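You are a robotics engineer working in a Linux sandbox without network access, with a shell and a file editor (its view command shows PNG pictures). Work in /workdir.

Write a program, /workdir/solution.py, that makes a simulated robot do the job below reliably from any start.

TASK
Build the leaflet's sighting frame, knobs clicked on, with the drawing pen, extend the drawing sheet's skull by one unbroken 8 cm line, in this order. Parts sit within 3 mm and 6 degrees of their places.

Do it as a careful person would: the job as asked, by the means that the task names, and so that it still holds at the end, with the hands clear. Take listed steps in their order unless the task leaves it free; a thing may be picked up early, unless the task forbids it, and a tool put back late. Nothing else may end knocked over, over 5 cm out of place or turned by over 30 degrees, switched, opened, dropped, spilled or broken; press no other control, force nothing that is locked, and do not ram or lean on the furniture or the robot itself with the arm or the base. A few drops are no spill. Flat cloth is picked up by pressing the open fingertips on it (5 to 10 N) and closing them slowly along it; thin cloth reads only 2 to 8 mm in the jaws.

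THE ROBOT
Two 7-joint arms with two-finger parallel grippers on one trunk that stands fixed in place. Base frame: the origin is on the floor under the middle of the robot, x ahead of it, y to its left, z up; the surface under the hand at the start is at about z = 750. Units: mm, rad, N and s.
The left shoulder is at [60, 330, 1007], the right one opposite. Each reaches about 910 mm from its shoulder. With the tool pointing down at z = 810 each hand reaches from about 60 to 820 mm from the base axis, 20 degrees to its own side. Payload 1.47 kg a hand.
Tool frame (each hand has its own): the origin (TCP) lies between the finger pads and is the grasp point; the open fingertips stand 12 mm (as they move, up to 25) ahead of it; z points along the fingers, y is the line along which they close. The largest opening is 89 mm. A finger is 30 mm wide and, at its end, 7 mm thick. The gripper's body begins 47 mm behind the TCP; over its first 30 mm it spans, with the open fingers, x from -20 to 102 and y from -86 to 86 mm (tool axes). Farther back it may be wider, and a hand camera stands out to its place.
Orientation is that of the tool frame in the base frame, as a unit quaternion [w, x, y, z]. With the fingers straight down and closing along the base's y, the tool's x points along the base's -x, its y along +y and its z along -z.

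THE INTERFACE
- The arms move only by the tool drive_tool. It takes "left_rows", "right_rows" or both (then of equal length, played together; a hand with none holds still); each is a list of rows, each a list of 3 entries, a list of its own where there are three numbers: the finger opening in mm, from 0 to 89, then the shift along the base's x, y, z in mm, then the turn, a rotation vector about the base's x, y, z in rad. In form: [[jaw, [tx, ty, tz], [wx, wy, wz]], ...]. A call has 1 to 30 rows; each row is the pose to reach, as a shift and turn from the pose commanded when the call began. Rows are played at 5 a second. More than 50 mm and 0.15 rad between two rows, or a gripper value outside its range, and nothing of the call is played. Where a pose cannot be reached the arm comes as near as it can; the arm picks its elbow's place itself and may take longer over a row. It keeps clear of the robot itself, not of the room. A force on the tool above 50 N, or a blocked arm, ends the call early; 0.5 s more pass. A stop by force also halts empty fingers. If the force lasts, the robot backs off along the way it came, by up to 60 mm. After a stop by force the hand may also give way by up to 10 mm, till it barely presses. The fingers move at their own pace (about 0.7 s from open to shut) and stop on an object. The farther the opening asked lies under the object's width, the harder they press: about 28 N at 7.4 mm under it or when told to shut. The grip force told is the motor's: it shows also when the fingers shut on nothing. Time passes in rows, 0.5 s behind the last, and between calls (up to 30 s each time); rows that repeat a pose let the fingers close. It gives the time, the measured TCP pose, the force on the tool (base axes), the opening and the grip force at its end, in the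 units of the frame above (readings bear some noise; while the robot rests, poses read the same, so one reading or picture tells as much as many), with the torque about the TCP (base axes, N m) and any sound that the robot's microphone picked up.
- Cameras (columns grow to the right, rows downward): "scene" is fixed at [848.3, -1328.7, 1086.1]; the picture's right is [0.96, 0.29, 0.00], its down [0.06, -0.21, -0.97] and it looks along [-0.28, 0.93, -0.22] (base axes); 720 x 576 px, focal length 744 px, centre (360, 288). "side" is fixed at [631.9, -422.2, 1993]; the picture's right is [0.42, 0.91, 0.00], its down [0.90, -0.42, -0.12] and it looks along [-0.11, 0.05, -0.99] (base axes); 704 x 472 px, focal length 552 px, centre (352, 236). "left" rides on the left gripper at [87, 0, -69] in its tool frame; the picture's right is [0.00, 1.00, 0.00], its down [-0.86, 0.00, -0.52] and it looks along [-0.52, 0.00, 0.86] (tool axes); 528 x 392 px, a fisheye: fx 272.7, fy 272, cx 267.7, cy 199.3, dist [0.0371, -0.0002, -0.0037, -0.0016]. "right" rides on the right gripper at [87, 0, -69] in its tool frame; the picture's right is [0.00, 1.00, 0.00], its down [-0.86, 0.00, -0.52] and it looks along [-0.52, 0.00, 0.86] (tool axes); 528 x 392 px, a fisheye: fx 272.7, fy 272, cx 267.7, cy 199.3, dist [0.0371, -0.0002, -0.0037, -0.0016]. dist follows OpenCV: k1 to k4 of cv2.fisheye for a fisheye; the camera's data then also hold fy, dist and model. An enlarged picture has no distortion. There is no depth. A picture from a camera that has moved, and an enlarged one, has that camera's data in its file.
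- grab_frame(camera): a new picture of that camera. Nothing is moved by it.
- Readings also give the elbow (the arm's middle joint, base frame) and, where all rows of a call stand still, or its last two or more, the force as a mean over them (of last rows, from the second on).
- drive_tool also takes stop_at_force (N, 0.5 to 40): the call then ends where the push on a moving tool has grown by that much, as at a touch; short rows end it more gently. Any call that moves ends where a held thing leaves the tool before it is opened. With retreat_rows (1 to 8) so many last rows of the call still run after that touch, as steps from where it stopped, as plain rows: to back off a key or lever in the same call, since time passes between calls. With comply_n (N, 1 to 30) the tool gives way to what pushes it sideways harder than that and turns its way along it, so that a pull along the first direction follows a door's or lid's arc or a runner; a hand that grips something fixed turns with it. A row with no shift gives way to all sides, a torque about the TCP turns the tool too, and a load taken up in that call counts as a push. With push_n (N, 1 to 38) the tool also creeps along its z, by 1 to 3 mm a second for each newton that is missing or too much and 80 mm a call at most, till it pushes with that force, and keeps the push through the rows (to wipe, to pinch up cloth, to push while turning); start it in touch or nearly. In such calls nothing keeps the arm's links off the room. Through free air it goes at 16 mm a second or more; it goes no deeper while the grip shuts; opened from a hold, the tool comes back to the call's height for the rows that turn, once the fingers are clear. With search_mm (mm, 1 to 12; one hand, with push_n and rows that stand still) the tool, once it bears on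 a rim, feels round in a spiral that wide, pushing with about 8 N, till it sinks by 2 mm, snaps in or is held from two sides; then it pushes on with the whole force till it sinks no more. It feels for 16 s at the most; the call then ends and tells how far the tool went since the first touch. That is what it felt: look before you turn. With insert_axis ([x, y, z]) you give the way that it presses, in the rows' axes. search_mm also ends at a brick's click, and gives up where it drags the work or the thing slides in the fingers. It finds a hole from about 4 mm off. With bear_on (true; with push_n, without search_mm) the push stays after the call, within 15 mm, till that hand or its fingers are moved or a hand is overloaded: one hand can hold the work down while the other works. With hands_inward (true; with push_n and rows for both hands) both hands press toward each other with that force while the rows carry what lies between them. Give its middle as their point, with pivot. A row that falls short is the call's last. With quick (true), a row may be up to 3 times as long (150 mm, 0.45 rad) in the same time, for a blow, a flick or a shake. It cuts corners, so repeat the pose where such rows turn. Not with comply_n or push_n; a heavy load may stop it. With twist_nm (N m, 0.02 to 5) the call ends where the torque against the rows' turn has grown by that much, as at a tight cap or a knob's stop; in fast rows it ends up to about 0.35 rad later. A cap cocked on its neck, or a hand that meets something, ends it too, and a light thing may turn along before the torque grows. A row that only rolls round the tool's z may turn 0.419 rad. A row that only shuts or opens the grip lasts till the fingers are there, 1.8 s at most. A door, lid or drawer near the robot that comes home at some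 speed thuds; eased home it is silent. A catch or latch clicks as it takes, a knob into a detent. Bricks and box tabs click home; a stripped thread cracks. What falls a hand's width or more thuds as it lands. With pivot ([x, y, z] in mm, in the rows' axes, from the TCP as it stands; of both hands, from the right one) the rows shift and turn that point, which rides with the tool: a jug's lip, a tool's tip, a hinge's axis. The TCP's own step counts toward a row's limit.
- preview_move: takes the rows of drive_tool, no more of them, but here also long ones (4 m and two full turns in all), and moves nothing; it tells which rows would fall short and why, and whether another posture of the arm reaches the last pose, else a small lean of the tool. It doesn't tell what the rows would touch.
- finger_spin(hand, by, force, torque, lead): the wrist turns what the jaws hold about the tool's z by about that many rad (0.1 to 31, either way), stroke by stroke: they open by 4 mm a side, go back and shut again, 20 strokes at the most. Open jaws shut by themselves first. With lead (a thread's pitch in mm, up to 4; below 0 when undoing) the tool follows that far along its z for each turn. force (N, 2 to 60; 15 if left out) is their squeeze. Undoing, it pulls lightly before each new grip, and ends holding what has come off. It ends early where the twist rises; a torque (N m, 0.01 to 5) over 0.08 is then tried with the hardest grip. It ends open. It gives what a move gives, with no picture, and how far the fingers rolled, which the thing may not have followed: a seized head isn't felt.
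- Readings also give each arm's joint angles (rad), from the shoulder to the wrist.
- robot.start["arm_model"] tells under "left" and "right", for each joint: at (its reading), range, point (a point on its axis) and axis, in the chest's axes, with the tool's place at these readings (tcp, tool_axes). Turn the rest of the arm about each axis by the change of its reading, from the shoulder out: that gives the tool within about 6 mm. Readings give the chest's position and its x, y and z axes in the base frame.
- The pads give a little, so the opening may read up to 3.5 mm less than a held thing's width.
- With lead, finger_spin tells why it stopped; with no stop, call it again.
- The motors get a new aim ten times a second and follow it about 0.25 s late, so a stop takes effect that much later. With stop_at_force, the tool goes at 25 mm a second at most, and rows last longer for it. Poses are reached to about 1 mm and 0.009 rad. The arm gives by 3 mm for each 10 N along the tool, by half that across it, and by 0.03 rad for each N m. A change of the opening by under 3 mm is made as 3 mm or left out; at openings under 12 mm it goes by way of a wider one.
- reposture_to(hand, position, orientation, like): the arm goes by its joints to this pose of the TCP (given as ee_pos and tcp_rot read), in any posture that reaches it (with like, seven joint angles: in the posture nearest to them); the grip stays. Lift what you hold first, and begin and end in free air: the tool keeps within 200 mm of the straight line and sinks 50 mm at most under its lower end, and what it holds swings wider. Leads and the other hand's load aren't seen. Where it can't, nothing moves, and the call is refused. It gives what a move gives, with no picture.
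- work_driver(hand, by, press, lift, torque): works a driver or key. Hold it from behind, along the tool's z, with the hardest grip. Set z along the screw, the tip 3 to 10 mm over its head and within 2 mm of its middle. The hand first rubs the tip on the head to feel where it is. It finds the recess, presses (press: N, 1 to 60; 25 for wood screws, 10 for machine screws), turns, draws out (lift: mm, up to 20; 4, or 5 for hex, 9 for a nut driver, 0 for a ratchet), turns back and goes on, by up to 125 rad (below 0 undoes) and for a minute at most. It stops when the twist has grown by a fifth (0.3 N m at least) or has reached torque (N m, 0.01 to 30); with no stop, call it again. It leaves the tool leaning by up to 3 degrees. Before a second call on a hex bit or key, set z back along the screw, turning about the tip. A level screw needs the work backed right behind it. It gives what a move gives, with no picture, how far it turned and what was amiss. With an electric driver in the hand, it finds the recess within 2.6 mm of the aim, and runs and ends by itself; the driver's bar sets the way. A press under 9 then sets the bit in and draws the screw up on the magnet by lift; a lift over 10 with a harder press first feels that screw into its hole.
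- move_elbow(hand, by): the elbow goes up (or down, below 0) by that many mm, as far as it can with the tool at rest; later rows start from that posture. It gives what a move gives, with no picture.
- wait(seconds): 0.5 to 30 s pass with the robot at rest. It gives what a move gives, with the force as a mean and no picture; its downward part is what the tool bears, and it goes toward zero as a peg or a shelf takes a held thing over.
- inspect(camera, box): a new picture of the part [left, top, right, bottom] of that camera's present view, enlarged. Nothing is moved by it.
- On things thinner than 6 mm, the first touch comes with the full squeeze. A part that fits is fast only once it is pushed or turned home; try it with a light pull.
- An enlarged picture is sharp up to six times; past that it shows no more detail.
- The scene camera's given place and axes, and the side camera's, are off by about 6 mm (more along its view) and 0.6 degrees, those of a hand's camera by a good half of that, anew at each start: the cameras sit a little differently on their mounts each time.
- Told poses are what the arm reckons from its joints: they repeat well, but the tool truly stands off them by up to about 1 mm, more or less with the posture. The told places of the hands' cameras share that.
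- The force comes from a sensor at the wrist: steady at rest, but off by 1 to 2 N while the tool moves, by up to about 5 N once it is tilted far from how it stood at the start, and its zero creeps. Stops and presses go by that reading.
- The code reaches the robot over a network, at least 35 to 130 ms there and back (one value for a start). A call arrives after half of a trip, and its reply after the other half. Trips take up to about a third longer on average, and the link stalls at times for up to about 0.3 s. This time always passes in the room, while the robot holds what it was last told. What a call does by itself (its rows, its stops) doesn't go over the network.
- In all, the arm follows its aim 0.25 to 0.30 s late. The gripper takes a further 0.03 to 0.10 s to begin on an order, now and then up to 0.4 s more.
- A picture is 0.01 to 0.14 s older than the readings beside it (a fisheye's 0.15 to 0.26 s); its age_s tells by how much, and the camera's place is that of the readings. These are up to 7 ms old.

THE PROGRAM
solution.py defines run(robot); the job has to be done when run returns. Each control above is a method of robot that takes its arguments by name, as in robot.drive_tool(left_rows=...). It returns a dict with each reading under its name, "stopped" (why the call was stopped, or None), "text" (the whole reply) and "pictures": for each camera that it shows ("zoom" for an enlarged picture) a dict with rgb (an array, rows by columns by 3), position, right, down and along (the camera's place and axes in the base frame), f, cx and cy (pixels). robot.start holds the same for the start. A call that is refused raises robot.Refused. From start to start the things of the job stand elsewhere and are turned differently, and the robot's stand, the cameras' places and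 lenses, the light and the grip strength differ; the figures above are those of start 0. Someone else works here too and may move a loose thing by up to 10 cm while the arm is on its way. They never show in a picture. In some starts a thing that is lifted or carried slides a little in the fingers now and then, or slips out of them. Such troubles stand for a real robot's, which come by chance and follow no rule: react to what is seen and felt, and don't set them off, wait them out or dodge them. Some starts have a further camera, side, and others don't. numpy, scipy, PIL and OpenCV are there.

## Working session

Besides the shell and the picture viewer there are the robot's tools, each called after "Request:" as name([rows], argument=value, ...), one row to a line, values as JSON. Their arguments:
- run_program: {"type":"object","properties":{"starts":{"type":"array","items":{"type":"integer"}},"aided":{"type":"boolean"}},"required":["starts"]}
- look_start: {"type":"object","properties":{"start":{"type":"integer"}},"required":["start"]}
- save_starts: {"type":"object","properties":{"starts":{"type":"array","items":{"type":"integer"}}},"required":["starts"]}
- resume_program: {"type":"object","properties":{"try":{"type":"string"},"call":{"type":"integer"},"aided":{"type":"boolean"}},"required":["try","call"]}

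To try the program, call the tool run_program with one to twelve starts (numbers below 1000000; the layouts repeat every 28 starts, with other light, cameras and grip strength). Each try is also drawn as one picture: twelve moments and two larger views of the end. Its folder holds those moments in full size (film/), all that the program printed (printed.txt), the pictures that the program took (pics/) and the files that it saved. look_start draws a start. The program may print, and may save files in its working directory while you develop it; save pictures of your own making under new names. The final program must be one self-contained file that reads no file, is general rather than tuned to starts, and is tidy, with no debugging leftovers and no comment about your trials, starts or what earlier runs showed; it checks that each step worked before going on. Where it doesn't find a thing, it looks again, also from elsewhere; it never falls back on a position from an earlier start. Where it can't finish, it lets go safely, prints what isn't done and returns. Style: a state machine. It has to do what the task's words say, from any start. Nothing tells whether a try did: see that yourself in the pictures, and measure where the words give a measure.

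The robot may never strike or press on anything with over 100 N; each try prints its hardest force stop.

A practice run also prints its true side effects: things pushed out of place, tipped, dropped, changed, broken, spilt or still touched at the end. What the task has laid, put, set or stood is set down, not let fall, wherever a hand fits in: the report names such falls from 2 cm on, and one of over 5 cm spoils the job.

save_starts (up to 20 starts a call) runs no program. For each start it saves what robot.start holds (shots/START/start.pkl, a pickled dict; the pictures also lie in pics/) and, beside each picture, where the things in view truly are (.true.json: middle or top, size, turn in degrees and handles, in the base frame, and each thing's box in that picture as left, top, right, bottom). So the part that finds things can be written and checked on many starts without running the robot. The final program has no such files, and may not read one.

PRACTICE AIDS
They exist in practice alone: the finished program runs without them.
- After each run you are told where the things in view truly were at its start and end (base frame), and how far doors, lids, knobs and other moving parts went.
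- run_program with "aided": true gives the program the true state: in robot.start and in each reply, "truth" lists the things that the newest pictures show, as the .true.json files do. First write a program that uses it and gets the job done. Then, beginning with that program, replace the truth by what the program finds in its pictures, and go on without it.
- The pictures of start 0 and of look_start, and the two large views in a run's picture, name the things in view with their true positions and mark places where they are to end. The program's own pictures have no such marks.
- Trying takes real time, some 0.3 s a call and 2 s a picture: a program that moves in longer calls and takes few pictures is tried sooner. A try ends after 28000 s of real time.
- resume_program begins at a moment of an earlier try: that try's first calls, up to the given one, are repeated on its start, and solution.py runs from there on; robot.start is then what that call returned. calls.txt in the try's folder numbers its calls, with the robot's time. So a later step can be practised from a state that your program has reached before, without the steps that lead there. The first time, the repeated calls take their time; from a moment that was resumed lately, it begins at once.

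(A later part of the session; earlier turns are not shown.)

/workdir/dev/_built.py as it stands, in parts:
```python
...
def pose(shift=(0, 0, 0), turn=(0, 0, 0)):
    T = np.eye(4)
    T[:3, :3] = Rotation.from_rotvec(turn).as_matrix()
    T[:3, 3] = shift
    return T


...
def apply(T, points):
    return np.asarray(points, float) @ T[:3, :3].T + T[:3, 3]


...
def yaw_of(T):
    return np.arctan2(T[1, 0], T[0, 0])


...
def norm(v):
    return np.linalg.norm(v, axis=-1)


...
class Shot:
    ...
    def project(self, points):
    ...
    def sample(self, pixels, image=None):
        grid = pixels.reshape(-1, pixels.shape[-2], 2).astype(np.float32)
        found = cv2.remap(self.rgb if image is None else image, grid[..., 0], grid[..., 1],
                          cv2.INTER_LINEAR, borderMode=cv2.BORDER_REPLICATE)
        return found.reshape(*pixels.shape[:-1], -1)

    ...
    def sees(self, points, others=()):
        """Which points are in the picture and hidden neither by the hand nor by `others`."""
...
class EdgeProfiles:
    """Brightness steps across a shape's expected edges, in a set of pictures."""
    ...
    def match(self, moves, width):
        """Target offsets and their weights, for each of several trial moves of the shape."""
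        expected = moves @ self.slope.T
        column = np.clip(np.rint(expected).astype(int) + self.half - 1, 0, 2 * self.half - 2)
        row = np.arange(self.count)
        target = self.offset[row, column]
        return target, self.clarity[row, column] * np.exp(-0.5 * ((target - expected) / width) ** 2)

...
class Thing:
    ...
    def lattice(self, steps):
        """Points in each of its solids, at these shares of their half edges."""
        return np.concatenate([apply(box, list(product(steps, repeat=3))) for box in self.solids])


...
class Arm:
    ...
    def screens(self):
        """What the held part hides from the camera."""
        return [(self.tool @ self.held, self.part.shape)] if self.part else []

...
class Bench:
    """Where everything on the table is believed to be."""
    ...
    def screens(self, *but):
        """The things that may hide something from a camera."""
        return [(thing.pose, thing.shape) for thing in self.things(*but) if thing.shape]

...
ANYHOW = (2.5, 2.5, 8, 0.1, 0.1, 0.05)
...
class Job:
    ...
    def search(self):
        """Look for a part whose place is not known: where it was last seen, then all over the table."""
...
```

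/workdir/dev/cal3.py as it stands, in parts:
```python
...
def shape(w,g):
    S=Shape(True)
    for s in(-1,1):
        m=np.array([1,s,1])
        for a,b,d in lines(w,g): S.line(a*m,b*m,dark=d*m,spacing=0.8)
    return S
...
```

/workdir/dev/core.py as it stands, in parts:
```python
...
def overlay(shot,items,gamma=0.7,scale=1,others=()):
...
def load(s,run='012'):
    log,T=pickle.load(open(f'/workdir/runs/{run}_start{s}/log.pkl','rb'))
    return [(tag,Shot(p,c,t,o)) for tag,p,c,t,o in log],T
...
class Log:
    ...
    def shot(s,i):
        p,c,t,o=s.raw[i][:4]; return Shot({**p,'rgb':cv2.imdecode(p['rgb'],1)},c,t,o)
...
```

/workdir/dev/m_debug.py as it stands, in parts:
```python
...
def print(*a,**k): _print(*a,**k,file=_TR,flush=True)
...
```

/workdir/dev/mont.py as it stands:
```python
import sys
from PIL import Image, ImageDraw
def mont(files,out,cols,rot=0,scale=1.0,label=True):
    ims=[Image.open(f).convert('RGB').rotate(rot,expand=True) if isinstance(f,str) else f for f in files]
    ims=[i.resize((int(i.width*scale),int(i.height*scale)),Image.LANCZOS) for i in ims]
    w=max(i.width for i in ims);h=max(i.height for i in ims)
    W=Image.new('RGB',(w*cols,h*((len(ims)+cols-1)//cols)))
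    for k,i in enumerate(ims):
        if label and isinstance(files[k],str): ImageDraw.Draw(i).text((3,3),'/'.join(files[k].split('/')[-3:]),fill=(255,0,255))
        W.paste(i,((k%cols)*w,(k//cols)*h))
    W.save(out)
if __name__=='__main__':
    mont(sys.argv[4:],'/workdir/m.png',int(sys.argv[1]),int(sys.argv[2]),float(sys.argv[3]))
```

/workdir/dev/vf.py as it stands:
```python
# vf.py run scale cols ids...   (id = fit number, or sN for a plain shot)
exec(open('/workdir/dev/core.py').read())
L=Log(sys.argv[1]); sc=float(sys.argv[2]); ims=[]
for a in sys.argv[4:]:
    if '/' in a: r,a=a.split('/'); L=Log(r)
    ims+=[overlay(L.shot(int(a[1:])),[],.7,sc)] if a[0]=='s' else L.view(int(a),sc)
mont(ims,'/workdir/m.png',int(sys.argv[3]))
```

```bash
cd /workdir && dev/pq 034_start40 270 810 170 | grep -v 'guess#.*r150' | head -90
```

```text
 == survey top rail @271
 == resume top rail @279
 == go_on top rail @279
 way on set_down seat left cost 2.0 lean 0.00 to [452 -187 896] 1s
 == set_down top rail @279
 300 t550 drive l n16 j0 [0.0 0.0 -153.1] {sf: 3} -> [509.8 619.3 799.3] F[0.1 0.4 1.0] w20.0 g28 STOP 12 (left) FORCE 
 == search top rail @302
 guess#98 r12 ev=0.41 s=0.41 v=0.9 tone=0.88 at=[512.8 615.3 755.3] tilt=1 true [513.0, 616.0, 755.0] tilt 0
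 guess#99 r12 ev=0.27 s=0.27 v=0.8 tone=0.76 at=[512.2 635.2 842.9] tilt=86 true [546.0, 674.0, 755.0] tilt 0
 guess#103 r12 ev=0.27 s=0.27 v=0.8 tone=0.80 at=[635.4 263.8 766.2] tilt=96 true [546.0, 674.0, 755.0] tilt 0
 guess#108 r12 ev=0.26 s=0.26 v=0.8 tone=0.71 at=[698.8 151.8 830.9] tilt=56 true [546.0, 674.0, 755.0] tilt 0
 guess#112 r12 ev=0.40 s=0.40 v=0.8 tone=0.76 at=[287.9 181.1 769.4] tilt=86 true [546.0, 674.0, 755.0] tilt 0
 guess#113 r12 ev=0.39 s=0.39 v=1.0 tone=0.86 at=[281.3 177.9 757.9] tilt=5 true [546.0, 674.0, 755.0] tilt 0
 guess#114 r12 ev=0.36 s=0.36 v=1.0 tone=0.84 at=[281.2 187.9 753.0] tilt=8 true [546.0, 674.0, 755.0] tilt 0
 guess#118 r12 ev=0.47 s=0.47 v=0.9 tone=0.72 at=[598.9 -107.5 766.1] tilt=88 true [546.0, 674.0, 755.0] tilt 0
 guess#119 r12 ev=0.49 s=0.49 v=0.9 tone=0.71 at=[598.4 -152.8 765.2] tilt=88 true [546.0, 674.0, 755.0] tilt 0
 guess#120 r12 ev=0.46 s=0.46 v=0.9 tone=0.79 at=[597.1 -193.2 760.8] tilt=88 true [546.0, 674.0, 755.0] tilt 0
 posture differs [-0.07 0.01 -0.28 1.73 0.17 1.36 1.11] [-0.34 0.01 0.00 1.73 0.17 1.36 1.11]
 guess#125 r12 ev=0.42 s=0.42 v=1.0 tone=0.74 at=[720.5 -582.4 758.3] tilt=2 true [546.0, 674.0, 755.0] tilt 0
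 guess#126 r12 ev=0.45 s=0.45 v=0.8 tone=0.77 at=[754.7 -581.9 759.3] tilt=4 true [546.0, 674.0, 755.0] tilt 0
 guess#127 r12 ev=0.47 s=0.47 v=0.9 tone=0.74 at=[762.6 -581.1 758.8] tilt=2 true [546.0, 674.0, 755.0] tilt 0
 guess#131 r12 ev=0.32 s=0.39 v=1.0 tone=0.54 at=[317.8 -481.8 819.9] tilt=39 true [546.0, 674.0, 755.0] tilt 0
 guess#132 r12 ev=0.35 s=0.42 v=1.0 tone=0.53 at=[307.9 -474.9 793.3] tilt=95 true [546.0, 674.0, 755.0] tilt 0
 == take_stock top rail @525
 == choose top rail @525
 way drag right cost 21.6 lean 0.00 from [603 -153 765] tilt 88 to [645 -153 765] 2s
 == approach top rail @525
 fit#133 top rail s=0.25/0.9 d=[-5.6 -2.1 -0.3] r=[-2 -3 -1] at=[597.9 -155.0 764.8]
 !! TROUBLE the top rail is not where it was
 == recover top rail @535
 == survey top rail @538
 == resume top rail @551
 == choose top rail @551
 == search top rail @551
 guess#150 r12 ev=0.28 s=0.33 v=1.0 tone=0.56 at=[595.7 -123.6 783.5] tilt=98 true [546.0, 674.0, 755.0] tilt 0
 guess#154 r12 ev=0.27 s=0.34 v=1.0 tone=0.48 at=[594.6 -225.7 780.9] tilt=96 true [546.0, 674.0, 755.0] tilt 0
 guess#155 r12 ev=0.28 s=0.35 v=0.9 tone=0.51 at=[602.9 -214.2 782.9] tilt=80 true [546.0, 674.0, 755.0] tilt 0
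 guess#160 r12 ev=0.35 s=0.35 v=1.0 tone=0.79 at=[597.0 -68.6 760.4] tilt=94 true [546.0, 674.0, 755.0] tilt 0
 guess#161 r12 ev=0.29 s=0.35 v=1.0 tone=0.55 at=[725.7 56.7 768.5] tilt=91 true [546.0, 674.0, 755.0] tilt 0
 guess#165 r12 ev=0.45 s=0.56 v=1.0 tone=0.51 at=[693.6 -586.2 769.2] tilt=104 true [546.0, 674.0, 755.0] tilt 0
 guess#166 r12 ev=0.43 s=0.43 v=1.0 tone=0.75 at=[711.5 -582.8 758.8] tilt=3 true [546.0, 674.0, 755.0] tilt 0
 guess#167 r12 ev=0.38 s=0.38 v=1.0 tone=0.73 at=[788.0 -580.0 757.7] tilt=3 true [546.0, 674.0, 755.0] tilt 0
 guess#171 r12 ev=0.42 s=0.44 v=1.0 tone=0.65 at=[302.1 42.0 758.7] tilt=105 true [546.0, 674.0, 755.0] tilt 0
 guess#172 r12 ev=0.39 s=0.41 v=1.0 tone=0.64 at=[267.8 208.3 787.1] tilt=94 true [546.0, 674.0, 755.0] tilt 0
 guess#173 r12 ev=0.37 s=0.37 v=1.0 tone=0.85 at=[282.6 183.6 766.4] tilt=34 true [546.0, 674.0, 755.0] tilt 0
 drift was [0.74 -0.19 -0.63 -0.01 -0.58 0.04 0.52]
 guess#177 r12 ev=0.35 s=0.46 v=1.0 tone=0.45 at=[301.8 -490.6 796.1] tilt=99 true [546.0, 674.0, 755.0] tilt 0
 guess#178 r12 ev=0.36 s=0.44 v=1.0 tone=0.53 at=[307.7 -474.9 793.1] tilt=85 true [546.0, 674.0, 755.0] tilt 0
 drift was [-0.73 -0.14 0.57 -0.01 0.27 0.08 -0.37]
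 guess#179 r12 ev=0.33 s=0.37 v=1.0 tone=0.60 at=[304.8 -449.0 791.4] tilt=101 true [546.0, 674.0, 755.0] tilt 0
 guess#183 r12 ev=0.29 s=0.29 v=0.9 tone=0.82 at=[751.3 462.4 757.8] tilt=26 true [546.0, 674.0, 755.0] tilt 0
 guess#184 r12 ev=0.27 s=0.27 v=0.9 tone=0.78 at=[632.0 273.6 759.6] tilt=92 true [546.0, 674.0, 755.0] tilt 0
 guess#185 r12 ev=0.41 s=0.46 v=1.0 tone=0.59 at=[800.0 408.9 743.0] tilt=88 true [546.0, 674.0, 755.0] tilt 0
 guess#189 r12 ev=0.26 s=0.36 v=1.0 tone=0.44 at=[373.6 319.6 743.8] tilt=3 true [546.0, 674.0, 755.0] tilt 0
 == take_stock top rail @785
 == choose top rail @785
 way present right cost 2.9 lean 0.28 from [693 -581 768] tilt 76 to [380 -110 990] 2s
 == approach top rail @789
 fit#190 top rail s=0.81/0.8 d=[-0.1 -4.8 -0.1] r=[1 -4 -1] at=[693.4 -586.2 767.9]
 == grasp top rail @797
 800 t1909 drive r n4 j18 [-5.5 -9.6 -38.4] {sf: 4} -> [641.1 -588.8 785.8] F[0.3 -0.2 -0.5] w17.7 g0 
 !! TROUBLE the fingers missed the top rail
 == recover top rail @801
 == survey top rail @804
```

```bash
cd /workdir && export OMP_NUM_THREADS=1 && rm -f m.png && python dev/vf.py 034_start40 0.9 4 98 119 127 165 && echo ok
```

```text
ok
```

View /workdir/m.png

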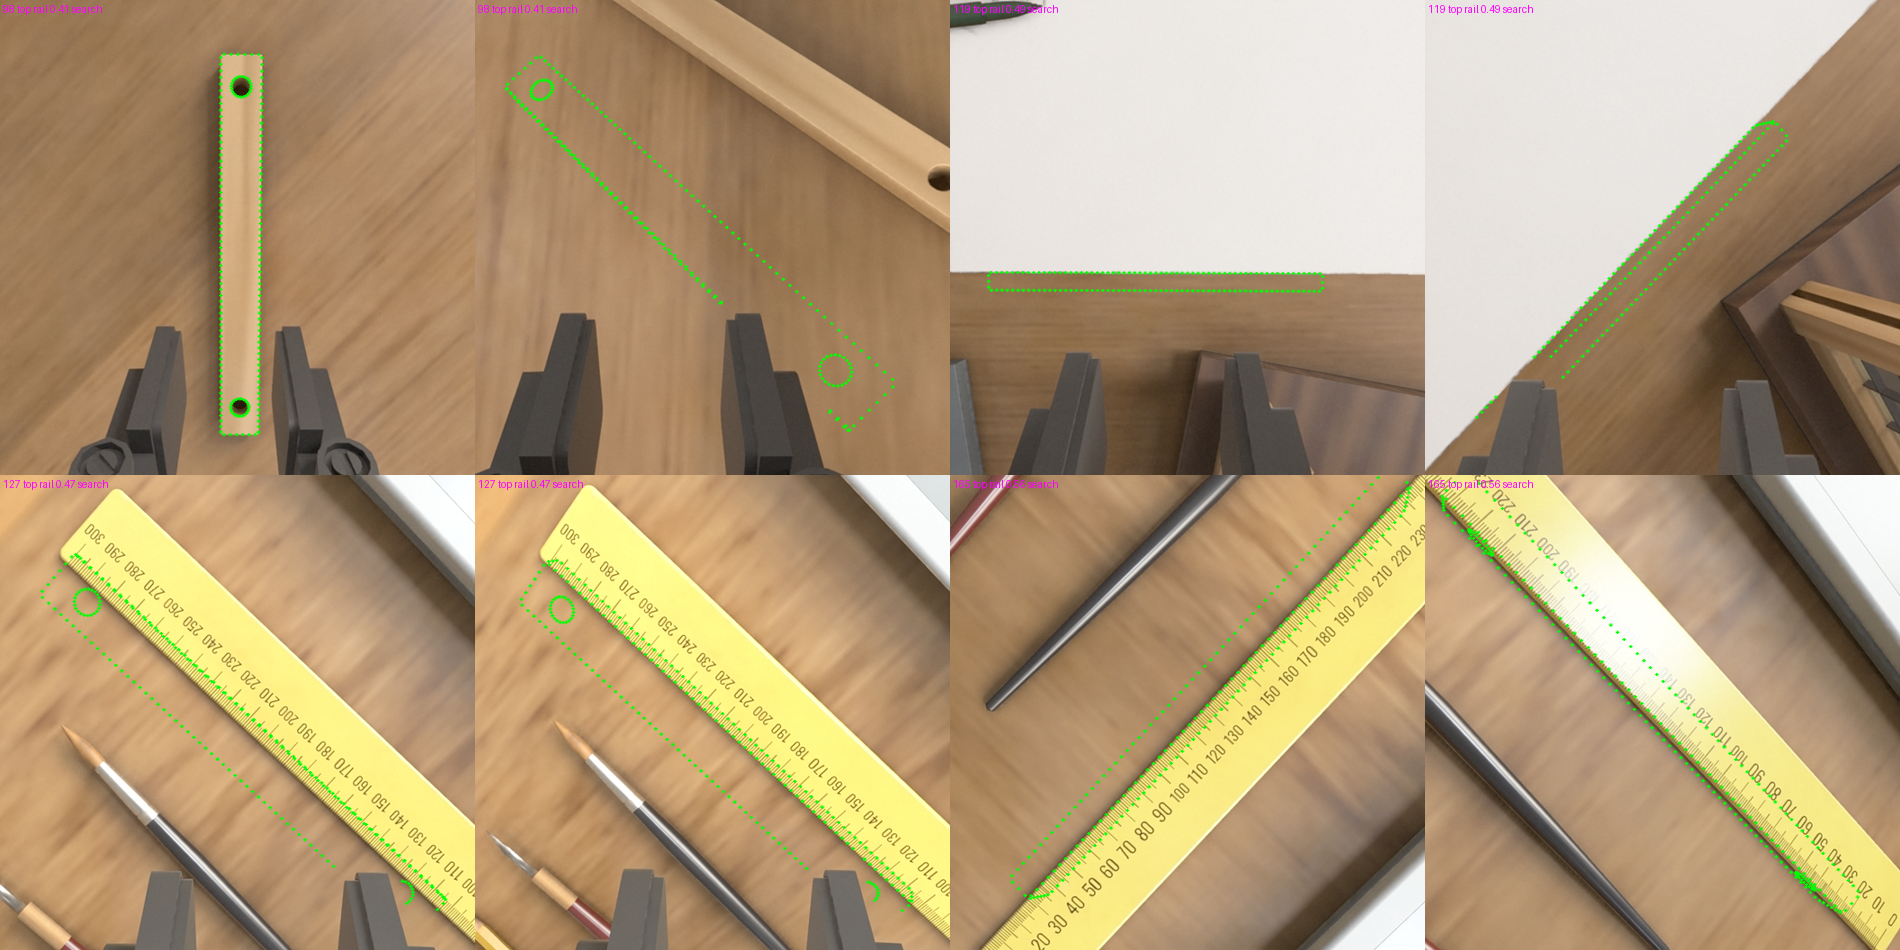

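```bash
cd /workdir && dev/pq 034_start41 110 230 170 | grep -v 'guess#.*r150' | head -60; echo ------; dev/pq 034_start42 520 1000 170 | grep -v 'guess#.*r150' | head -90
```

```text
 == grasp bottom rail @115
 118 t200 drive r n5 j28 [0.0 3.5 -39.8] {sf: 4} -> [320.9 315.1 811.9] F[0.1 -0.2 0.1] w28.5 g0 
 ** HOLD swung -10 slid 8 extra False
 == lift bottom rail @119
 == recover bottom rail @120
 == examine bottom rail @121
 !! TROUBLE the bottom rail slipped out of the fingers
 == recover bottom rail @123
 124 t212 drive r n2 j8 [0.0 0.0 0.0] -> [400.2 -65.6 1120.6] F[0.4 -0.1 0.2] w8.1 g0 {'heard': 'thud'}
 == survey bottom rail @126
 == resume bottom rail @139
 == choose bottom rail @139
 == search bottom rail @139
 guess#64 r12 ev=0.74 s=0.74 v=1.0 tone=0.84 at=[452.2 26.4 775.4] tilt=90 true [454.0, 26.0, 775.0] tilt 90
 == take_stock bottom rail @161
 == choose bottom rail @161
 way present right cost 2.8 lean 0.15 from [446 19 775] tilt 90 to [380 -110 990] 2s
 == approach bottom rail @161
 fit#65 bottom rail s=0.65/1.0 d=[0.5 0.1 0.7] r=[0 -4 6] at=[446.1 19.3 775.8]
 == grasp bottom rail @163
 166 t315 drive r n5 j28 [4.5 -4.1 -39.5] {sf: 4} -> [468.5 12.0 797.3] F[0.3 0.1 0.1] w27.4 g0 
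 == lift bottom rail @167
 == use bottom rail @168
 == present bottom rail @168
 fit#66 bottom rail s=0.61/0.7 d=[2.7 0.5 -1.3] r=[-0 27 -1] at=[377.1 -111.3 989.5]
 !! TROUBLE the bottom rail has slid in the jaws
 == recover bottom rail @177
 == examine bottom rail @178
 examined#67 s=0.67 v=1.6 tone=0.78 moved=[-2.7 -0.2 -4.3] swing=-0.0 at=[421.7 -65.8 1097.5] tilt=90.0 1s true [422.0, -66.0, 1098.0] tilt 90
 fit#68 bottom rail s=0.61/0.7 d=[1.0 -0.2 -2.7] r=[0 -15 0] at=[421.1 -75.8 1100.5]
 ** ERR examine foot [26.6 -9.7 -17.9] mid [25.7 0.1 -8.2] axis 57.3
 == survey bottom rail @190
 == resume bottom rail @199
 == go_on bottom rail @199
 way on use present right cost 0.0 lean 1.57 to [380 -110 990] 1s
 == use bottom rail @199
 == present bottom rail @209
 ** ERR check_hold foot [26.6 -9.7 -17.9] mid [25.7 0.1 -8.2] axis 57.3
 == choose bottom rail @216
 !! TROUBLE there is no way to take the bottom rail
 == recover bottom rail @216
Traceback (most recent call last):
 File "solution.py", line 2426, in run
 try: job.run()
 ~~~~~~~^^
 File "solution.py", line 1704, in run
 state = state()
 File "solution.py", line 2370, in w
 try: return fn(self,*a,**k)
 ~~^^^^^^^^^^^^^
 File "solution.py", line 2178, in recover
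 self.way = replace(self.way, purpose='present', end=part.pose, width=self.arm.opening)
 ~~~~~~~^^^^^^^^^^^^^^^^^^^^^^^^^^^^^^^^^^^^^^^^^^^^^^^^^^^^^^^^^^^^^^^^^^^^
TypeError: replace() should be called on dataclass instances
------
 == align sight rod @529
 ** ERR check_hold foot [-7.7 -0.5 15.1] mid [-7.4 -0.6 15.3] axis 0.5
 fit#174 base s=0.53/0.2 d=[-0.4 0.6 -0.1] r=[0 0 5] at=[441.9 -142.1 749.9]
 == insert sight rod @532
 533 t866 drive r n5 j0 [0.0 0.0 -23.0] {sf: 5} -> [413.7 -187.2 845.9] F[0.3 0.3 0.7] w9.9 g28 
 == release sight rod @533
 == check sight rod @535
 fit#175 sight rod s=0.78/0.7 d=[-0.7 -0.0 -1.5] r=[3 4 -0] at=[421.1 -190.0 752.5]
 == choose sight rod @537
 way seat right cost 2.4 lean 0.00 from [406 106 768] tilt 0 to [422 -190 772] 1s
 == approach sight sleeve @537
 fit#176 sight sleeve s=0.64/1.0 d=[-0.8 0.9 0.2] r=[-0 -0 -0] at=[407.0 104.8 768.2]
 == grasp sight sleeve @542
 545 t882 drive r n5 j32 [-6.3 0.8 -39.5] {sf: 4} -> [409.2 104.2 812.4] F[-0.3 0.0 -0.1] w32.3 g0 
 ** HOLD swung -9 slid 3 extra False
 == lift sight sleeve @546
 == use sight sleeve @547
 == carry sight sleeve @547
 == align sight sleeve @552
 fit#177 sight sleeve s=0.54/0.5 d=[1.7 -0.0 1.1] r=[-1 67 0] at=[426.1 -191.9 847.7]
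 !! TROUBLE the sight sleeve has slid in the jaws
 == recover sight sleeve @554
 == examine sight sleeve @555
 examined#178 s=0.65 v=0.9 tone=0.30 moved=[-1.5 0.3 -1.9] swing=9.2 at=[398.4 -66.1 1095.6] tilt=9.2 1s true [398.0, -66.0, 1095.0] tilt 9
 fit#179 sight sleeve s=0.66/0.7 d=[-1.2 0.0 0.9] r=[0 -9 -0] at=[396.7 -66.0 1074.9]
 ** ERR examine foot [-1.6 0.3 0.4] mid [-1.4 0.3 0.4] axis 0.5
 == survey sight sleeve @569
 == resume sight sleeve @576
 == go_on sight sleeve @576
 way on use seat right cost 1.3 lean 0.15 to [440 -124 772] 1s
 == use sight sleeve @576
 == carry sight sleeve @586
 593 t967 drive r n4 j0 [0.0 0.0 -35.0] {sf: 5} -> [443.4 -125.5 923.5] F[-0.5 -0.3 0.0] w18.0 g28 STOP 2 (right) FORCE 
 !! TROUBLE the right arm was stopped on its way
 == recover sight sleeve @593
 == examine sight sleeve @594
 examined#195 s=0.63 v=1.0 tone=0.32 moved=[-1.6 0.0 0.3] swing=1.9 at=[398.2 -65.9 1095.4] tilt=10.7 1s true [398.0, -66.0, 1096.0] tilt 9
 fit#196 sight sleeve s=0.66/0.7 d=[-0.6 -0.0 0.7] r=[0 -32 -0] at=[396.4 -65.9 1074.9]
 ** ERR examine foot [-1.3 0.3 0.9] mid [-1.1 0.3 0.9] axis 0.4
 == survey sight sleeve @609
 == resume sight sleeve @616
 == go_on sight sleeve @616
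 way on use seat right cost 1.3 lean 0.15 to [440 -124 772] 1s
 == use sight sleeve @616
 == carry sight sleeve @625
 633 t1039 drive r n4 j0 [0.0 0.0 -35.0] {sf: 5} -> [443.7 -125.5 923.3] F[-0.7 -0.3 0.3] w18.0 g28 STOP 2 (right) FORCE 
 !! TROUBLE the right arm was stopped on its way
 == recover sight sleeve @633
 == examine sight sleeve @634
 examined#212 s=0.68 v=1.0 tone=0.34 moved=[-1.3 -0.4 0.5] swing=1.5 at=[398.3 -66.1 1095.4] tilt=10.2 1s true [398.0, -66.0, 1096.0] tilt 9
 fit#213 sight sleeve s=0.65/0.7 d=[-0.7 -0.1 0.8] r=[0 -25 0] at=[396.6 -66.1 1074.7]
 ** ERR examine foot [-1.2 -0.2 1.3] mid [-1.1 -0.2 1.2] axis 0.3
 == survey sight sleeve @648
 == resume sight sleeve @655
 == go_on sight sleeve @655
 way on use lay right cost 0.7 lean 0.15 to [330 -220 750] 5s
 == use sight sleeve @655
 == lay sight sleeve @664
 fit#229 sight sleeve s=0.76/0.7 d=[-0.2 0.0 -0.2] r=[-0 -4 0] at=[330.0 -220.4 785.5]
 ** ERR check_hold foot [-1.6 -0.2 1.1] mid [-1.4 -0.1 1.0] axis 0.5
 672 t1114 drive r n7 j0 [0.0 0.0 -31.0] {sf: 3} -> [330.1 -216.2 794.6] F[-0.7 -0.3 1.7] w18.0 g28 STOP 7 (right) FORCE 
 == choose sight sleeve @674
 way drag left cost 27.0 lean 0.00 from [330 -220 750] tilt 0 to [372 -220 750] 1s
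 == approach sight sleeve @682
 fit#230 sight sleeve s=0.61/1.0 d=[2.3 -0.1 0.4] r=[-0 -0 0] at=[330.1 -217.7 750.4]
 == drag sight sleeve @697
 700 t1164 drive l n8 j0 [0.0 0.0 -16.0] {sf: 2} -> [318.3 -217.6 814.0] F[-0.1 -0.4 0.8] w0.0 g22 STOP 8 (left) FORCE 
 702 t1168 drive l n14 j0 [42.0 0.0 0.0] {sf: 12} -> [359.7 -218.6 814.1] F[-1.6 0.0 5.0] w0.0 g22 
 == search sight sleeve @704
 posture differs [-0.09 0.06 -0.27 1.53 0.02 1.55 0.43] [-0.34 0.06 0.00 1.53 0.00 1.55 0.44]
 guess#232 r12 ev=0.53 s=0.58 v=1.0 tone=0.60 at=[369.6 -221.0 769.3] tilt=0 true [369.0, -221.0, 770.0] tilt 0
 == take_stock sight sleeve @825
 == choose sight sleeve @825
 way seat right cost 2.2 lean 0.25 from [370 -221 750] tilt 0 to [440 -124 772] 0s
 == approach sight sleeve @825
 fit#233 sight sleeve s=0.63/1.0 d=[-0.4 -0.7 0.2] r=[0 -0 -0] at=[368.9 -220.5 750.2]
 == grasp sight sleeve @832
 835 t1413 drive r n4 j32 [-0.9 -9.9 -38.8] {sf: 4} -> [368.5 -220.2 791.6] F[-0.6 -0.3 0.8] w31.7 g0 
 == lift sight sleeve @836
 == use sight sleeve @837
 == carry sight sleeve @837
 841 t1424 drive r n4 j0 [0.0 0.0 -31.4] {sf: 5} -> [440.7 -125.0 893.6] F[-0.3 -0.4 0.8] w17.6 g28 STOP 4 (right) FORCE 
 !! TROUBLE the right arm was stopped on its way
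 == recover sight sleeve @841
 == examine sight sleeve @842
 examined#234 s=0.70 v=0.9 tone=0.28 moved=[1.1 -0.0 -0.3] swing=1.8 at=[395.5 -65.3 1098.6] tilt=16.2 1s true [395.0, -65.0, 1099.0] tilt 14
 fit#235 sight sleeve s=0.69/0.6 d=[-0.1 -0.0 0.3] r=[0 -41 -0] at=[391.7 -65.4 1078.8]
 == survey sight sleeve @855
 == resume sight sleeve @861
 == go_on sight sleeve @861
```

```bash
cd /workdir && dev/pb 034_start42 395 520 'knob|snap|HOLD|!!|n[0-9]+ j0 .*F\[.* [1-9][0-9]\.' 175 | grep -v '== \(lift\|use\|choose\|carry\|release\)' | head -60; dev/pb 034_start42 565 600 'fit#|== surv' | head; export OMP_NUM_THREADS=1; python - <<'EOF'
exec(open('/workdir/dev/core.py').read())
L=Log('034_start42')
for i,f in enumerate(L.fits):
    if 180<=i<195: print(i,f['name'],round(f['support'],2),f['pose'][:3,3].round(0),round(np.degrees(yaw_of(f['pose']))),f['shots'])
EOF
```

```text
 == check knob @400
 fit#133 knob s=0.59/1.0 d=[-0.2 -0.2 0.8] r=[-3 25 -0] at=[386.7 -66.9 906.8]
 == approach knob @413
 fit#134 knob s=0.63/0.8 d=[0.9 -1.4 -0.6] r=[0 0 0] at=[332.0 108.5 767.4]
 == grasp knob @428
 ** HOLD swung 0 slid 1 extra False
 == recover knob @433
 == examine knob @434
 fit#136 knob s=0.87/0.8 d=[0.1 -0.0 -0.1] r=[0 1 -0] at=[400.0 -66.2 1091.0]
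 == survey knob @444
 == resume knob @451
 == go_on knob @451
 == align knob @463
 fit#152 knob s=0.83/0.6 d=[0.2 -0.2 -0.1] r=[0 3 -0] at=[533.9 -128.4 939.9]
 == insert knob @467
 == press knob @470
 477 t771 drive r n1 j0 [-0.7 -0.4 -3.0] -> [536.0 -129.3 951.6] F[-0.5 -0.3 12.5] w0.0 g22 
 478 t772 drive r n1 j0 [-1.0 -0.9 -3.0] -> [535.6 -130.3 951.4] F[-0.4 0.0 16.4] w0.0 g22 
 479 t773 drive r n1 j0 [-0.6 0.1 -3.0] -> [535.4 -130.0 950.6] F[-0.6 -0.2 18.9] w0.0 g22 {'heard': 'snap'}
 == check knob @480
 fit#155 knob s=0.71/1.0 d=[-0.0 0.1 0.5] r=[-3 -1 -0] at=[534.9 -130.2 906.5]
 ** HOLD swung 28 slid 10 extra False
 == survey sight sleeve @569
 fit#196 sight sleeve s=0.66/0.7 d=[-0.6 -0.0 0.7] r=[0 -32 -0] at=[396.4 -65.9 1074.9]
180 board 0.83 [408. 242. 750.] -97 [93]
181 board 0.5 [378. 245. 750.] -96 [93]
182 board 0.47 [399. 176. 750.] -97 [93]
183 board 0.34 [309. 248. 750.] -90 [93]
184 board 0.83 [408. 242. 750.] -97 [93]
185 base 0.53 [461. -77. 750.] -23 [92]
186 base 0.36 [462. -87. 750.] -31 [92]
187 base 0.35 [ 440. -124.  750.] -10 [92]
188 base 0.29 [ 468. -256.  750.] -16 [92]
189 base 0.43 [ 443. -142.  750.] -23 [92]
190 leaflet 0.57 [ 414. -492.  750.] -85 [92]
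191 leaflet 0.47 [ 446. -494.  750.] -82 [92]
192 leaflet 0.39 [ 374. -497.  750.] -92 [92]
193 leaflet 0.33 [ 407. -406.  750.] -86 [92]
194 leaflet 0.55 [ 415. -492.  750.] -85 [92]
```

```bash
cd /workdir && export OMP_NUM_THREADS=1 && rm -f m.png && python dev/vf.py 034_start42 1.6 2 185 189 && echo ok
```

```text
ok
```

View /workdir/m.png

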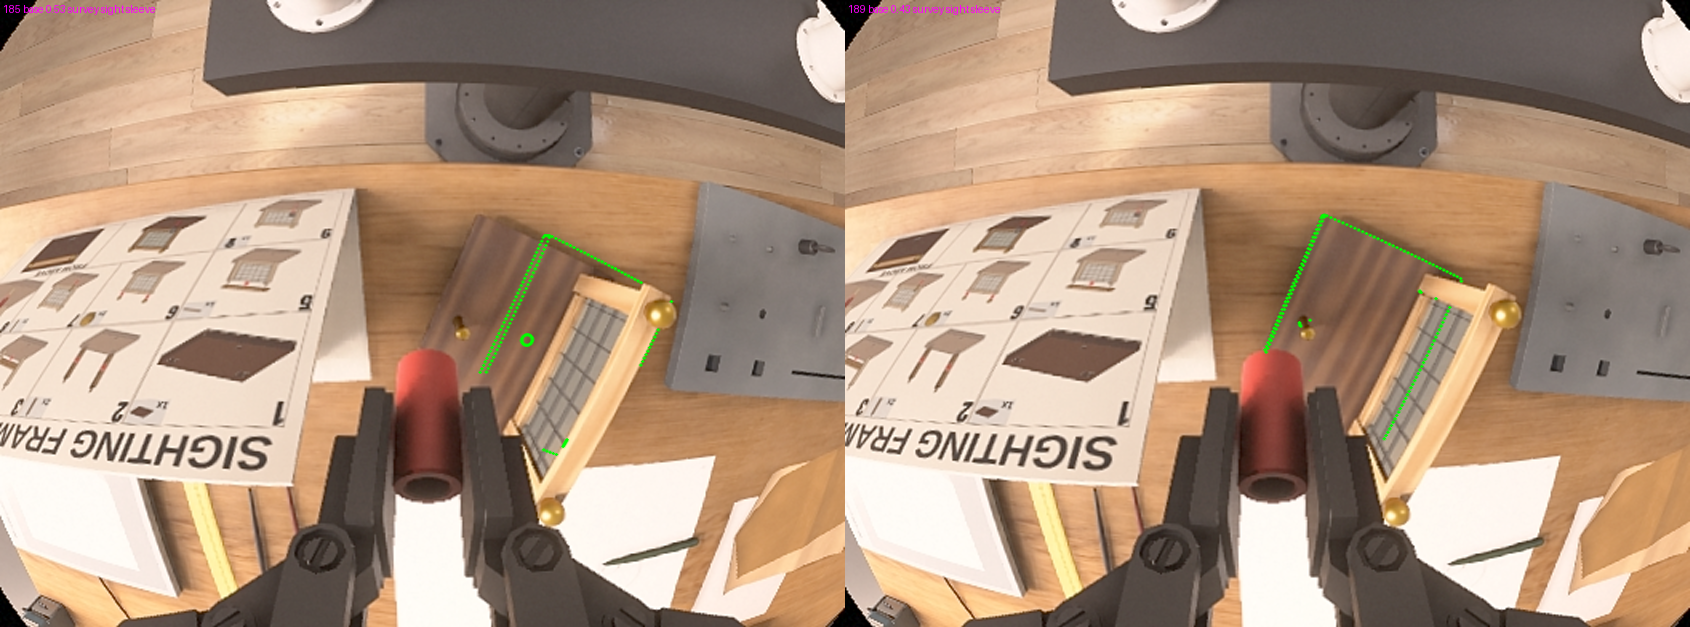

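```bash
cd /workdir && export OMP_NUM_THREADS=1 OPENBLAS_NUM_THREADS=1 && cat dev/evs.py | head -40; cat dev/ds.py; ls runs/034_start40; cat > dev/gs.py <<'EOF'
# gs.py : table of logged search guesses with their truth -> dev/gs.pkl
exec(open('/workdir/dev/core.py').read())
import re
rows=[]
for d in sorted(glob.glob('/workdir/runs/0[23]*')):
    run=os.path.basename(d)
    if run<'028' or not os.path.exists(d+'/trace.txt'): continue
    call=0
    for line in open(d+'/trace.txt'):
        m=re.search(r'== search .*@(\d+)',line)
        if m: call=int(m[1])
        m=re.search(r'guess#(\d+) r(\d+) ev=([\d.]+) s=([\d.]+) v=([\d.]+) tone=([\d.]+) at=\[(.*?)\] tilt=(\d+) ?(true \[(.*?)\] tilt (\S+))?',line)
        if m:
            at=np.array(m[7].split(),float); tr=np.array(m[10].split(','),float) if m[10] else None
            rows.append(dict(run=run,call=call,i=int(m[1]),r=int(m[2]),ev=float(m[3]),s=float(m[4]),v=float(m[5]),tone=float(m[6]),at=at,tilt=int(m[8]),err=None if tr is None else norm(at-tr),ttilt=m[11]))
pickle.dump(rows,open('/workdir/dev/gs.pkl','wb'))
c=[r for r in rows if r['r']==12]
print(len(rows),len(c),sum(r['err'] is not None and r['err']<4 for r in c))
EOF
python dev/gs.py
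```

```text
# evs.py part-indices... : evaluate guess_poses on the drop set
exec(open('/workdir/dev/ds.py').read())
import time as _t
want=set(map(int,sys.argv[2].split(','))); out={}
for r in samples():
    if r['part'] not in want or not r['truth'] or r['truth']['centre'][2]<700: continue
    shots=[shot_of(r,k) for k in 'AB']; P=r['P']; c=np.array(r['truth']['centre']); t0=_t.time()
    if None in shots: print(r['s'],P.name,'no view'); continue
    P.shape.vivid=P.shape.vivid and 'plain' not in sys.argv[1]; fits=guess_poses(shots,P,r['near'],150,r['bench'],[])
    if P.name=='knob': fits=[f for f in fits if all(norm(apply(f.pose,P.middle)-q)>8 for q in r['prev'])]
    err=[norm(apply(f.pose,P.middle)-c) for f in fits]; ok=[i for i,e in enumerate(err) if e<6]; bad=[i for i,e in enumerate(err) if e>15]
    tl=lambda f:round(np.degrees(lean_of(f.pose)))
    print(r['s'],P.name,'t',r['truth']['tilt'],'d%.0f'%np.abs(c-r['near'])[:2].max(),'|',(f"rank {ok[0]} ev {fits[ok[0]].evidence:.2f} s {fits[ok[0]].support:.2f} tone {fits[ok[0]].tone:.2f} err {err[ok[0]]:.1f} tilt {tl(fits[ok[0]])}" if ok else f'MISS nearest {min(err):.0f}'),'| false %.2f %.2f'%((fits[bad[0]].evidence,fits[bad[0]].tone) if bad else (0,0)),'%.0fs'%(_t.time()-t0),flush=True)
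    out[(r['s'],r['part'])]=fits[:8]
pickle.dump({k:[(f.pose,f.support,f.in_view) for f in v] for k,v in out.items()},open(f'/tmp/evs_{sys.argv[1]}.pkl','wb'))
exec(open('/workdir/dev/core.py').read())
TN={'post':'grooved post','knob':'post knob'}
def samples(starts=range(14,26),run='027'):
    for s in starts:
        r=f'{run}_start{s}'; L=Log(r); prev=[]
        for rec in pickle.load(open(rundir(r)+'/rec.pkl','rb')):
            rec['run']=r; rec['s']=s; rec['L']=L
            b=rec['bench']=Bench(); d=pickle.loads(L.d['snaps'][rec['snap']][-1]); 
            for t,v in zip([b.board,b.base,b.leaflet,*b.parts],d['things']): vars(t).update(v)
            p=rec['P']=b.parts[rec['part']]; p.pose=None
            known=[apply(o.pose,o.middle) for o in b.parts if o.name==p.name and o.pose is not None]+[np.array(t['centre']) for n,t in prev if n==p.name]
            c=[t for t in rec['all'] if t['name']==TN.get(p.name,p.name) and all(norm(t['centre']-k)>8 for k in known)]
            rec['truth']=min(c,key=lambda t:norm((t['centre']-rec['near'])[:2])) if c else None
            rec['prev']=[np.array(t['centre']) for n,t in prev]
            if rec['truth']: prev.append((p.name,rec['truth']))
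            yield rec
def shot_of(rec,k):
    i=rec['ids'].get(k); return None if i is None else rec['L'].shot(i)
NAMES=[p.name for p in Bench().parts]
calls.txt
film
film.png
log.pkl
pics
printed.txt
solution.py
trace.txt
1043 330 79
```

```bash
cd /workdir && export OMP_NUM_THREADS=1 OPENBLAS_NUM_THREADS=1 && cat > /tmp/f1.py <<'EOF'
exec(open('/workdir/dev/core.py').read())
import scipy.linalg as sl
rows=pickle.load(open('/workdir/dev/gs.pkl','rb')); out=[]; L=None; cur=None
for r in rows:
    if r['ev']<0.3 and not (r['err'] is not None and r['err']<4): continue
    if r['run']!=cur: L=Log(r['run']); cur=r['run']
    f=L.fits[r['i']]; b=Bench(); d=pickle.loads(L.d['snaps'][r['call']][-1])
    for t,v in zip([b.board,b.base,b.leaflet,*b.parts],d['things']): vars(t).update(v)
    part=next(p for p in b.parts if p.name==f['name'] and p.pose is None)
    shots=[L.shot(k) for k in f['shots']]; T=f['pose']; others=b.screens(b.board,b.base)
    frame=pose(apply(T,part.middle))
    pr=EdgeProfiles([(s,part.shape) for s in shots],T,frame,np.array(ANYHOW)*.05,others)
    if pr.count<8: continue
    w=pr.match(np.zeros((1,6)),1.5)[1][0]; S=pr.slope[:,:3]
    ev=sl.eigh((S.T*w)@S,S.T@S+1e-6*np.eye(3),eigvals_only=True)
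    per=[]
    for s in shots:
        p=EdgeProfiles([(s,part.shape)],T,frame,np.array(ANYHOW)*.05,others); per.append(p.match(np.zeros((1,6)),1.5)[1].mean() if p.count>=8 else 0)
    core=apply(T,part.lattice((-0.5,0,0.5))); cols=np.concatenate([s.sample(s.project(core)[None])[0][s.sees(core,others)] for s in shots])
    out.append({**r,'name':f['name'],'w':w.mean(),'weak':ev[0],'per':min(per),'col':np.median(cols,0) if len(cols) else np.zeros(3)})
pickle.dump(out,open('/tmp/f1.pkl','wb')); print(len(out))
EOF
time timeout 570 python /tmp/f1.py; cat > /tmp/f2.py <<'EOF'
import pickle,numpy as np
np.set_printoptions(precision=2,suppress=True,linewidth=170)
o=pickle.load(open('/tmp/f1.pkl','rb'))
for R in (12,150):
  print('reach',R)
  for n in sorted({r['name'] for r in o}):
    t=[r for r in o if r['r']==R and r['name']==n and r['err'] is not None and r['err']<4]; f=[r for r in o if r['r']==R and r['name']==n and (r['err'] is None or r['err']>15)]
    q=lambda rs,k,p:np.percentile([r[k] for r in rs],p) if rs else np.array([])
    print(f'{n:13}T{len(t):3} F{len(f):3}',*[f"{k}: {q(t,k,[0,20,50])}|{q(f,k,[80,100])}" for k in('ev','weak','tone')])
EOF
python /tmp/f2.py
```

```text
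Traceback (most recent call last):
  File "/tmp/f1.py", line 6, in <module>
    if r['run']!=cur: L=Log(r['run']); cur=r['run']
                        ~~~^^^^^^^^^^
  File "<string>", line 28, in __init__
FileNotFoundError: [Errno 2] No such file or directory: '/workdir/runs/028_start14/log.pkl'

real	0m0.423s
user	0m0.400s
sys	0m0.022s
Traceback (most recent call last):
  File "/tmp/f2.py", line 3, in <module>
    o=pickle.load(open('/tmp/f1.pkl','rb'))
                  ~~~~^^^^^^^^^^^^^^^^^^^^
FileNotFoundError: [Errno 2] No such file or directory: '/tmp/f1.pkl'
```

```bash
cd /workdir && export OMP_NUM_THREADS=1 OPENBLAS_NUM_THREADS=1 && sed -i "s|not os.path.exists(d+'/trace.txt')|not os.path.exists(d+'/log.pkl')|" dev/gs.py && python dev/gs.py && df -h /workdir | tail -1 && time timeout 570 python /tmp/f1.py && python /tmp/f2.py
```

```text
632 232 27
/dev/vda        252G  3.9G   78G   5% /
517
reach 12
bottom rail  T  4 F  0 ev: [0.69 0.7  0.71]|[] weak: [0.43 0.45 0.52]|[] tone: [0.75 0.8  0.84]|[]
drawing pen  T  0 F  1 ev: []|[0.37 0.37] weak: []|[0.23 0.23] tone: []|[0.79 0.79]
grid pane    T  0 F  3 ev: []|[0.52 0.54] weak: []|[0.43 0.45] tone: []|[0.73 0.77]
knob         T 10 F  0 ev: [0.37 0.39 0.42]|[] weak: [0.18 0.23 0.33]|[] tone: [0.42 0.55 0.6 ]|[]
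post         T  2 F  0 ev: [0.69 0.7  0.72]|[] weak: [0.49 0.52 0.58]|[] tone: [0.85 0.87 0.9 ]|[]
sight rod    T  1 F  2 ev: [0.72 0.72 0.72]|[0.58 0.6 ] weak: [0.42 0.42 0.42]|[0.26 0.3 ] tone: [0.79 0.79 0.79]|[0.65 0.66]
sight sleeve T  7 F  0 ev: [0.21 0.34 0.53]|[] weak: [0.09 0.17 0.5 ]|[] tone: [0.35 0.49 0.63]|[]
top rail     T  3 F152 ev: [0.41 0.58 0.84]|[0.43 0.49] weak: [0.14 0.39 0.77]|[0.1  0.32] tone: [0.88 0.9  0.94]|[0.79 0.86]
reach 150
bottom rail  T  4 F  8 ev: [0.71 0.73 0.75]|[0.48 0.51] weak: [0.51 0.59 0.65]|[0.22 0.27] tone: [0.68 0.79 0.88]|[0.78 0.91]
drawing pen  T  0 F 13 ev: []|[0.56 0.63] weak: []|[0.27 0.4 ] tone: []|[0.81 0.81]
grid pane    T  1 F  2 ev: [0.51 0.51 0.51]|[0.46 0.46] weak: [0.42 0.42 0.42]|[0.51 0.52] tone: [0.66 0.66 0.66]|[0.74 0.75]
knob         T 11 F  1 ev: [0.41 0.52 0.59]|[0.34 0.34] weak: [0.55 0.6  0.66]|[0.1 0.1] tone: [0.43 0.49 0.56]|[0.46 0.46]
post         T  2 F  4 ev: [0.7  0.72 0.76]|[0.63 0.68] weak: [0.67 0.68 0.69]|[0.38 0.43] tone: [0.82 0.85 0.89]|[0.93 0.95]
sight rod    T  0 F  2 ev: []|[0.66 0.67] weak: []|[0.25 0.28] tone: []|[0.59 0.6 ]
sight sleeve T  6 F  2 ev: [0.39 0.46 0.62]|[0.43 0.44] weak: [0.39 0.5  0.57]|[0.38 0.4 ] tone: [0.3  0.6  0.63]|[0.6  0.62]
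top rail     T  3 F248 ev: [0.75 0.75 0.75]|[0.5  0.67] weak: [0.69 0.69 0.69]|[0.15 0.53] tone: [0.93 0.93 0.93]|[0.83 0.95]
real	0m27.625s
user	0m27.071s
sys	0m0.512s
```

```bash
cd /workdir && export OMP_NUM_THREADS=1 && ls runs/027_start14; cat > /tmp/f3.py <<'EOF'
exec(open('/workdir/dev/core.py').read())
o=pickle.load(open('/tmp/f1.pkl','rb')); ims=[]
sel=[r for r in o if r['r']==12 and r['name'] in('knob','sight sleeve') and r['err'] is not None and r['err']<4]
for r in sel: print(r['run'],r['i'],r['name'],r['ev'],r['s'],r['tone'],round(r['weak'],2),round(r['per'],2),round(r['err'],1),r['tilt'],r['ttilt'],r['col'])
sel=sorted(sel,key=lambda r:r['ev'])[:8]
for r in sel:
    L=Log(r['run']); f=L.fits[r['i']]
    for k in f['shots']:
        s=L.shot(k); im=overlay(s,[(f['pose'],L.shape[f['name']],(0,255,0))],.8,2); u,v=s.project(apply(f['pose'],(0,0,12)))*2
        im=im.crop((u-200,v-200,u+200,v+200)); ImageDraw.Draw(im).text((3,3),f"{r['run']} {r['i']} {r['s']}",fill=(255,0,255)); ims.append(im)
W=Image.new('RGB',(1600,1600))
for i,im in enumerate(ims): W.paste(im,(400*(i%4),400*(i//4)))
W.resize((1400,1400)).save('m.png')
EOF
rm -f m.png; python /tmp/f3.py
```

```text
calls.txt
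film.png
log.pkl
printed.txt
rec.pkl
solution.py
trace.txt
028_start4 144 knob 0.44 0.46 0.67 0.18 0.31 1.9 78 85 [162.232 121.816  37.303]
028_start4 148 knob 0.42 0.43 0.68 0.24 0.37 1.0 78 85 [154.178 115.959  35.391]
028_start4 173 knob 0.47 0.48 0.68 0.3 0.47 1.3 83 85 [179.323 134.91   41.91 ]
028_start4 193 knob 0.54 0.54 0.7 0.68 0.68 0.4 84 85 [182.281 135.686  44.315]
028_start4 255 knob 0.4 0.45 0.6 0.49 0.45 1.6 1 0 [164.324 119.352  36.031]
028_start4 259 knob 0.42 0.47 0.59 0.37 0.41 1.5 3 0 [170.777 126.258  40.038]
028_start4 284 knob 0.39 0.44 0.58 0.21 0.29 2.9 6 0 [172.809 126.887  39.337]
028_start4 288 knob 0.42 0.46 0.6 0.35 0.37 2.3 7 0 [165.439 117.705  36.285]
029_start31 151 knob 0.37 0.51 0.42 0.3 0.34 3.2 6 0 [193.697 129.869  38.439]
029_start31 153 knob 0.38 0.53 0.42 0.41 0.4 1.4 2 0 [190.583 129.182  38.162]
033_start40 432 sight sleeve 0.65 0.65 0.71 0.59 0.64 1.0 91 90 [198.578  81.237  70.167]
034_start42 232 sight sleeve 0.53 0.58 0.6 0.55 0.57 0.9 0 0 [127.324  47.197  35.9  ]
034_start42 289 sight sleeve 0.21 0.33 0.35 0.11 0.04 1.5 0 0 [131.049  68.359  46.512]
034_start42 292 sight sleeve 0.57 0.58 0.69 0.5 0.56 1.1 89 90 [105.953  36.273  28.479]
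034_start42 293 sight sleeve 0.52 0.52 0.82 0.4 0.5 1.0 89 90 [133.054  45.562  36.688]
034_start42 310 sight sleeve 0.3 0.4 0.46 0.09 0.04 3.5 87 90 [170.658  59.049  47.798]
034_start43 144 sight sleeve 0.65 0.69 0.63 0.62 0.64 1.4 92 90 [235.971  81.472  68.983]
```

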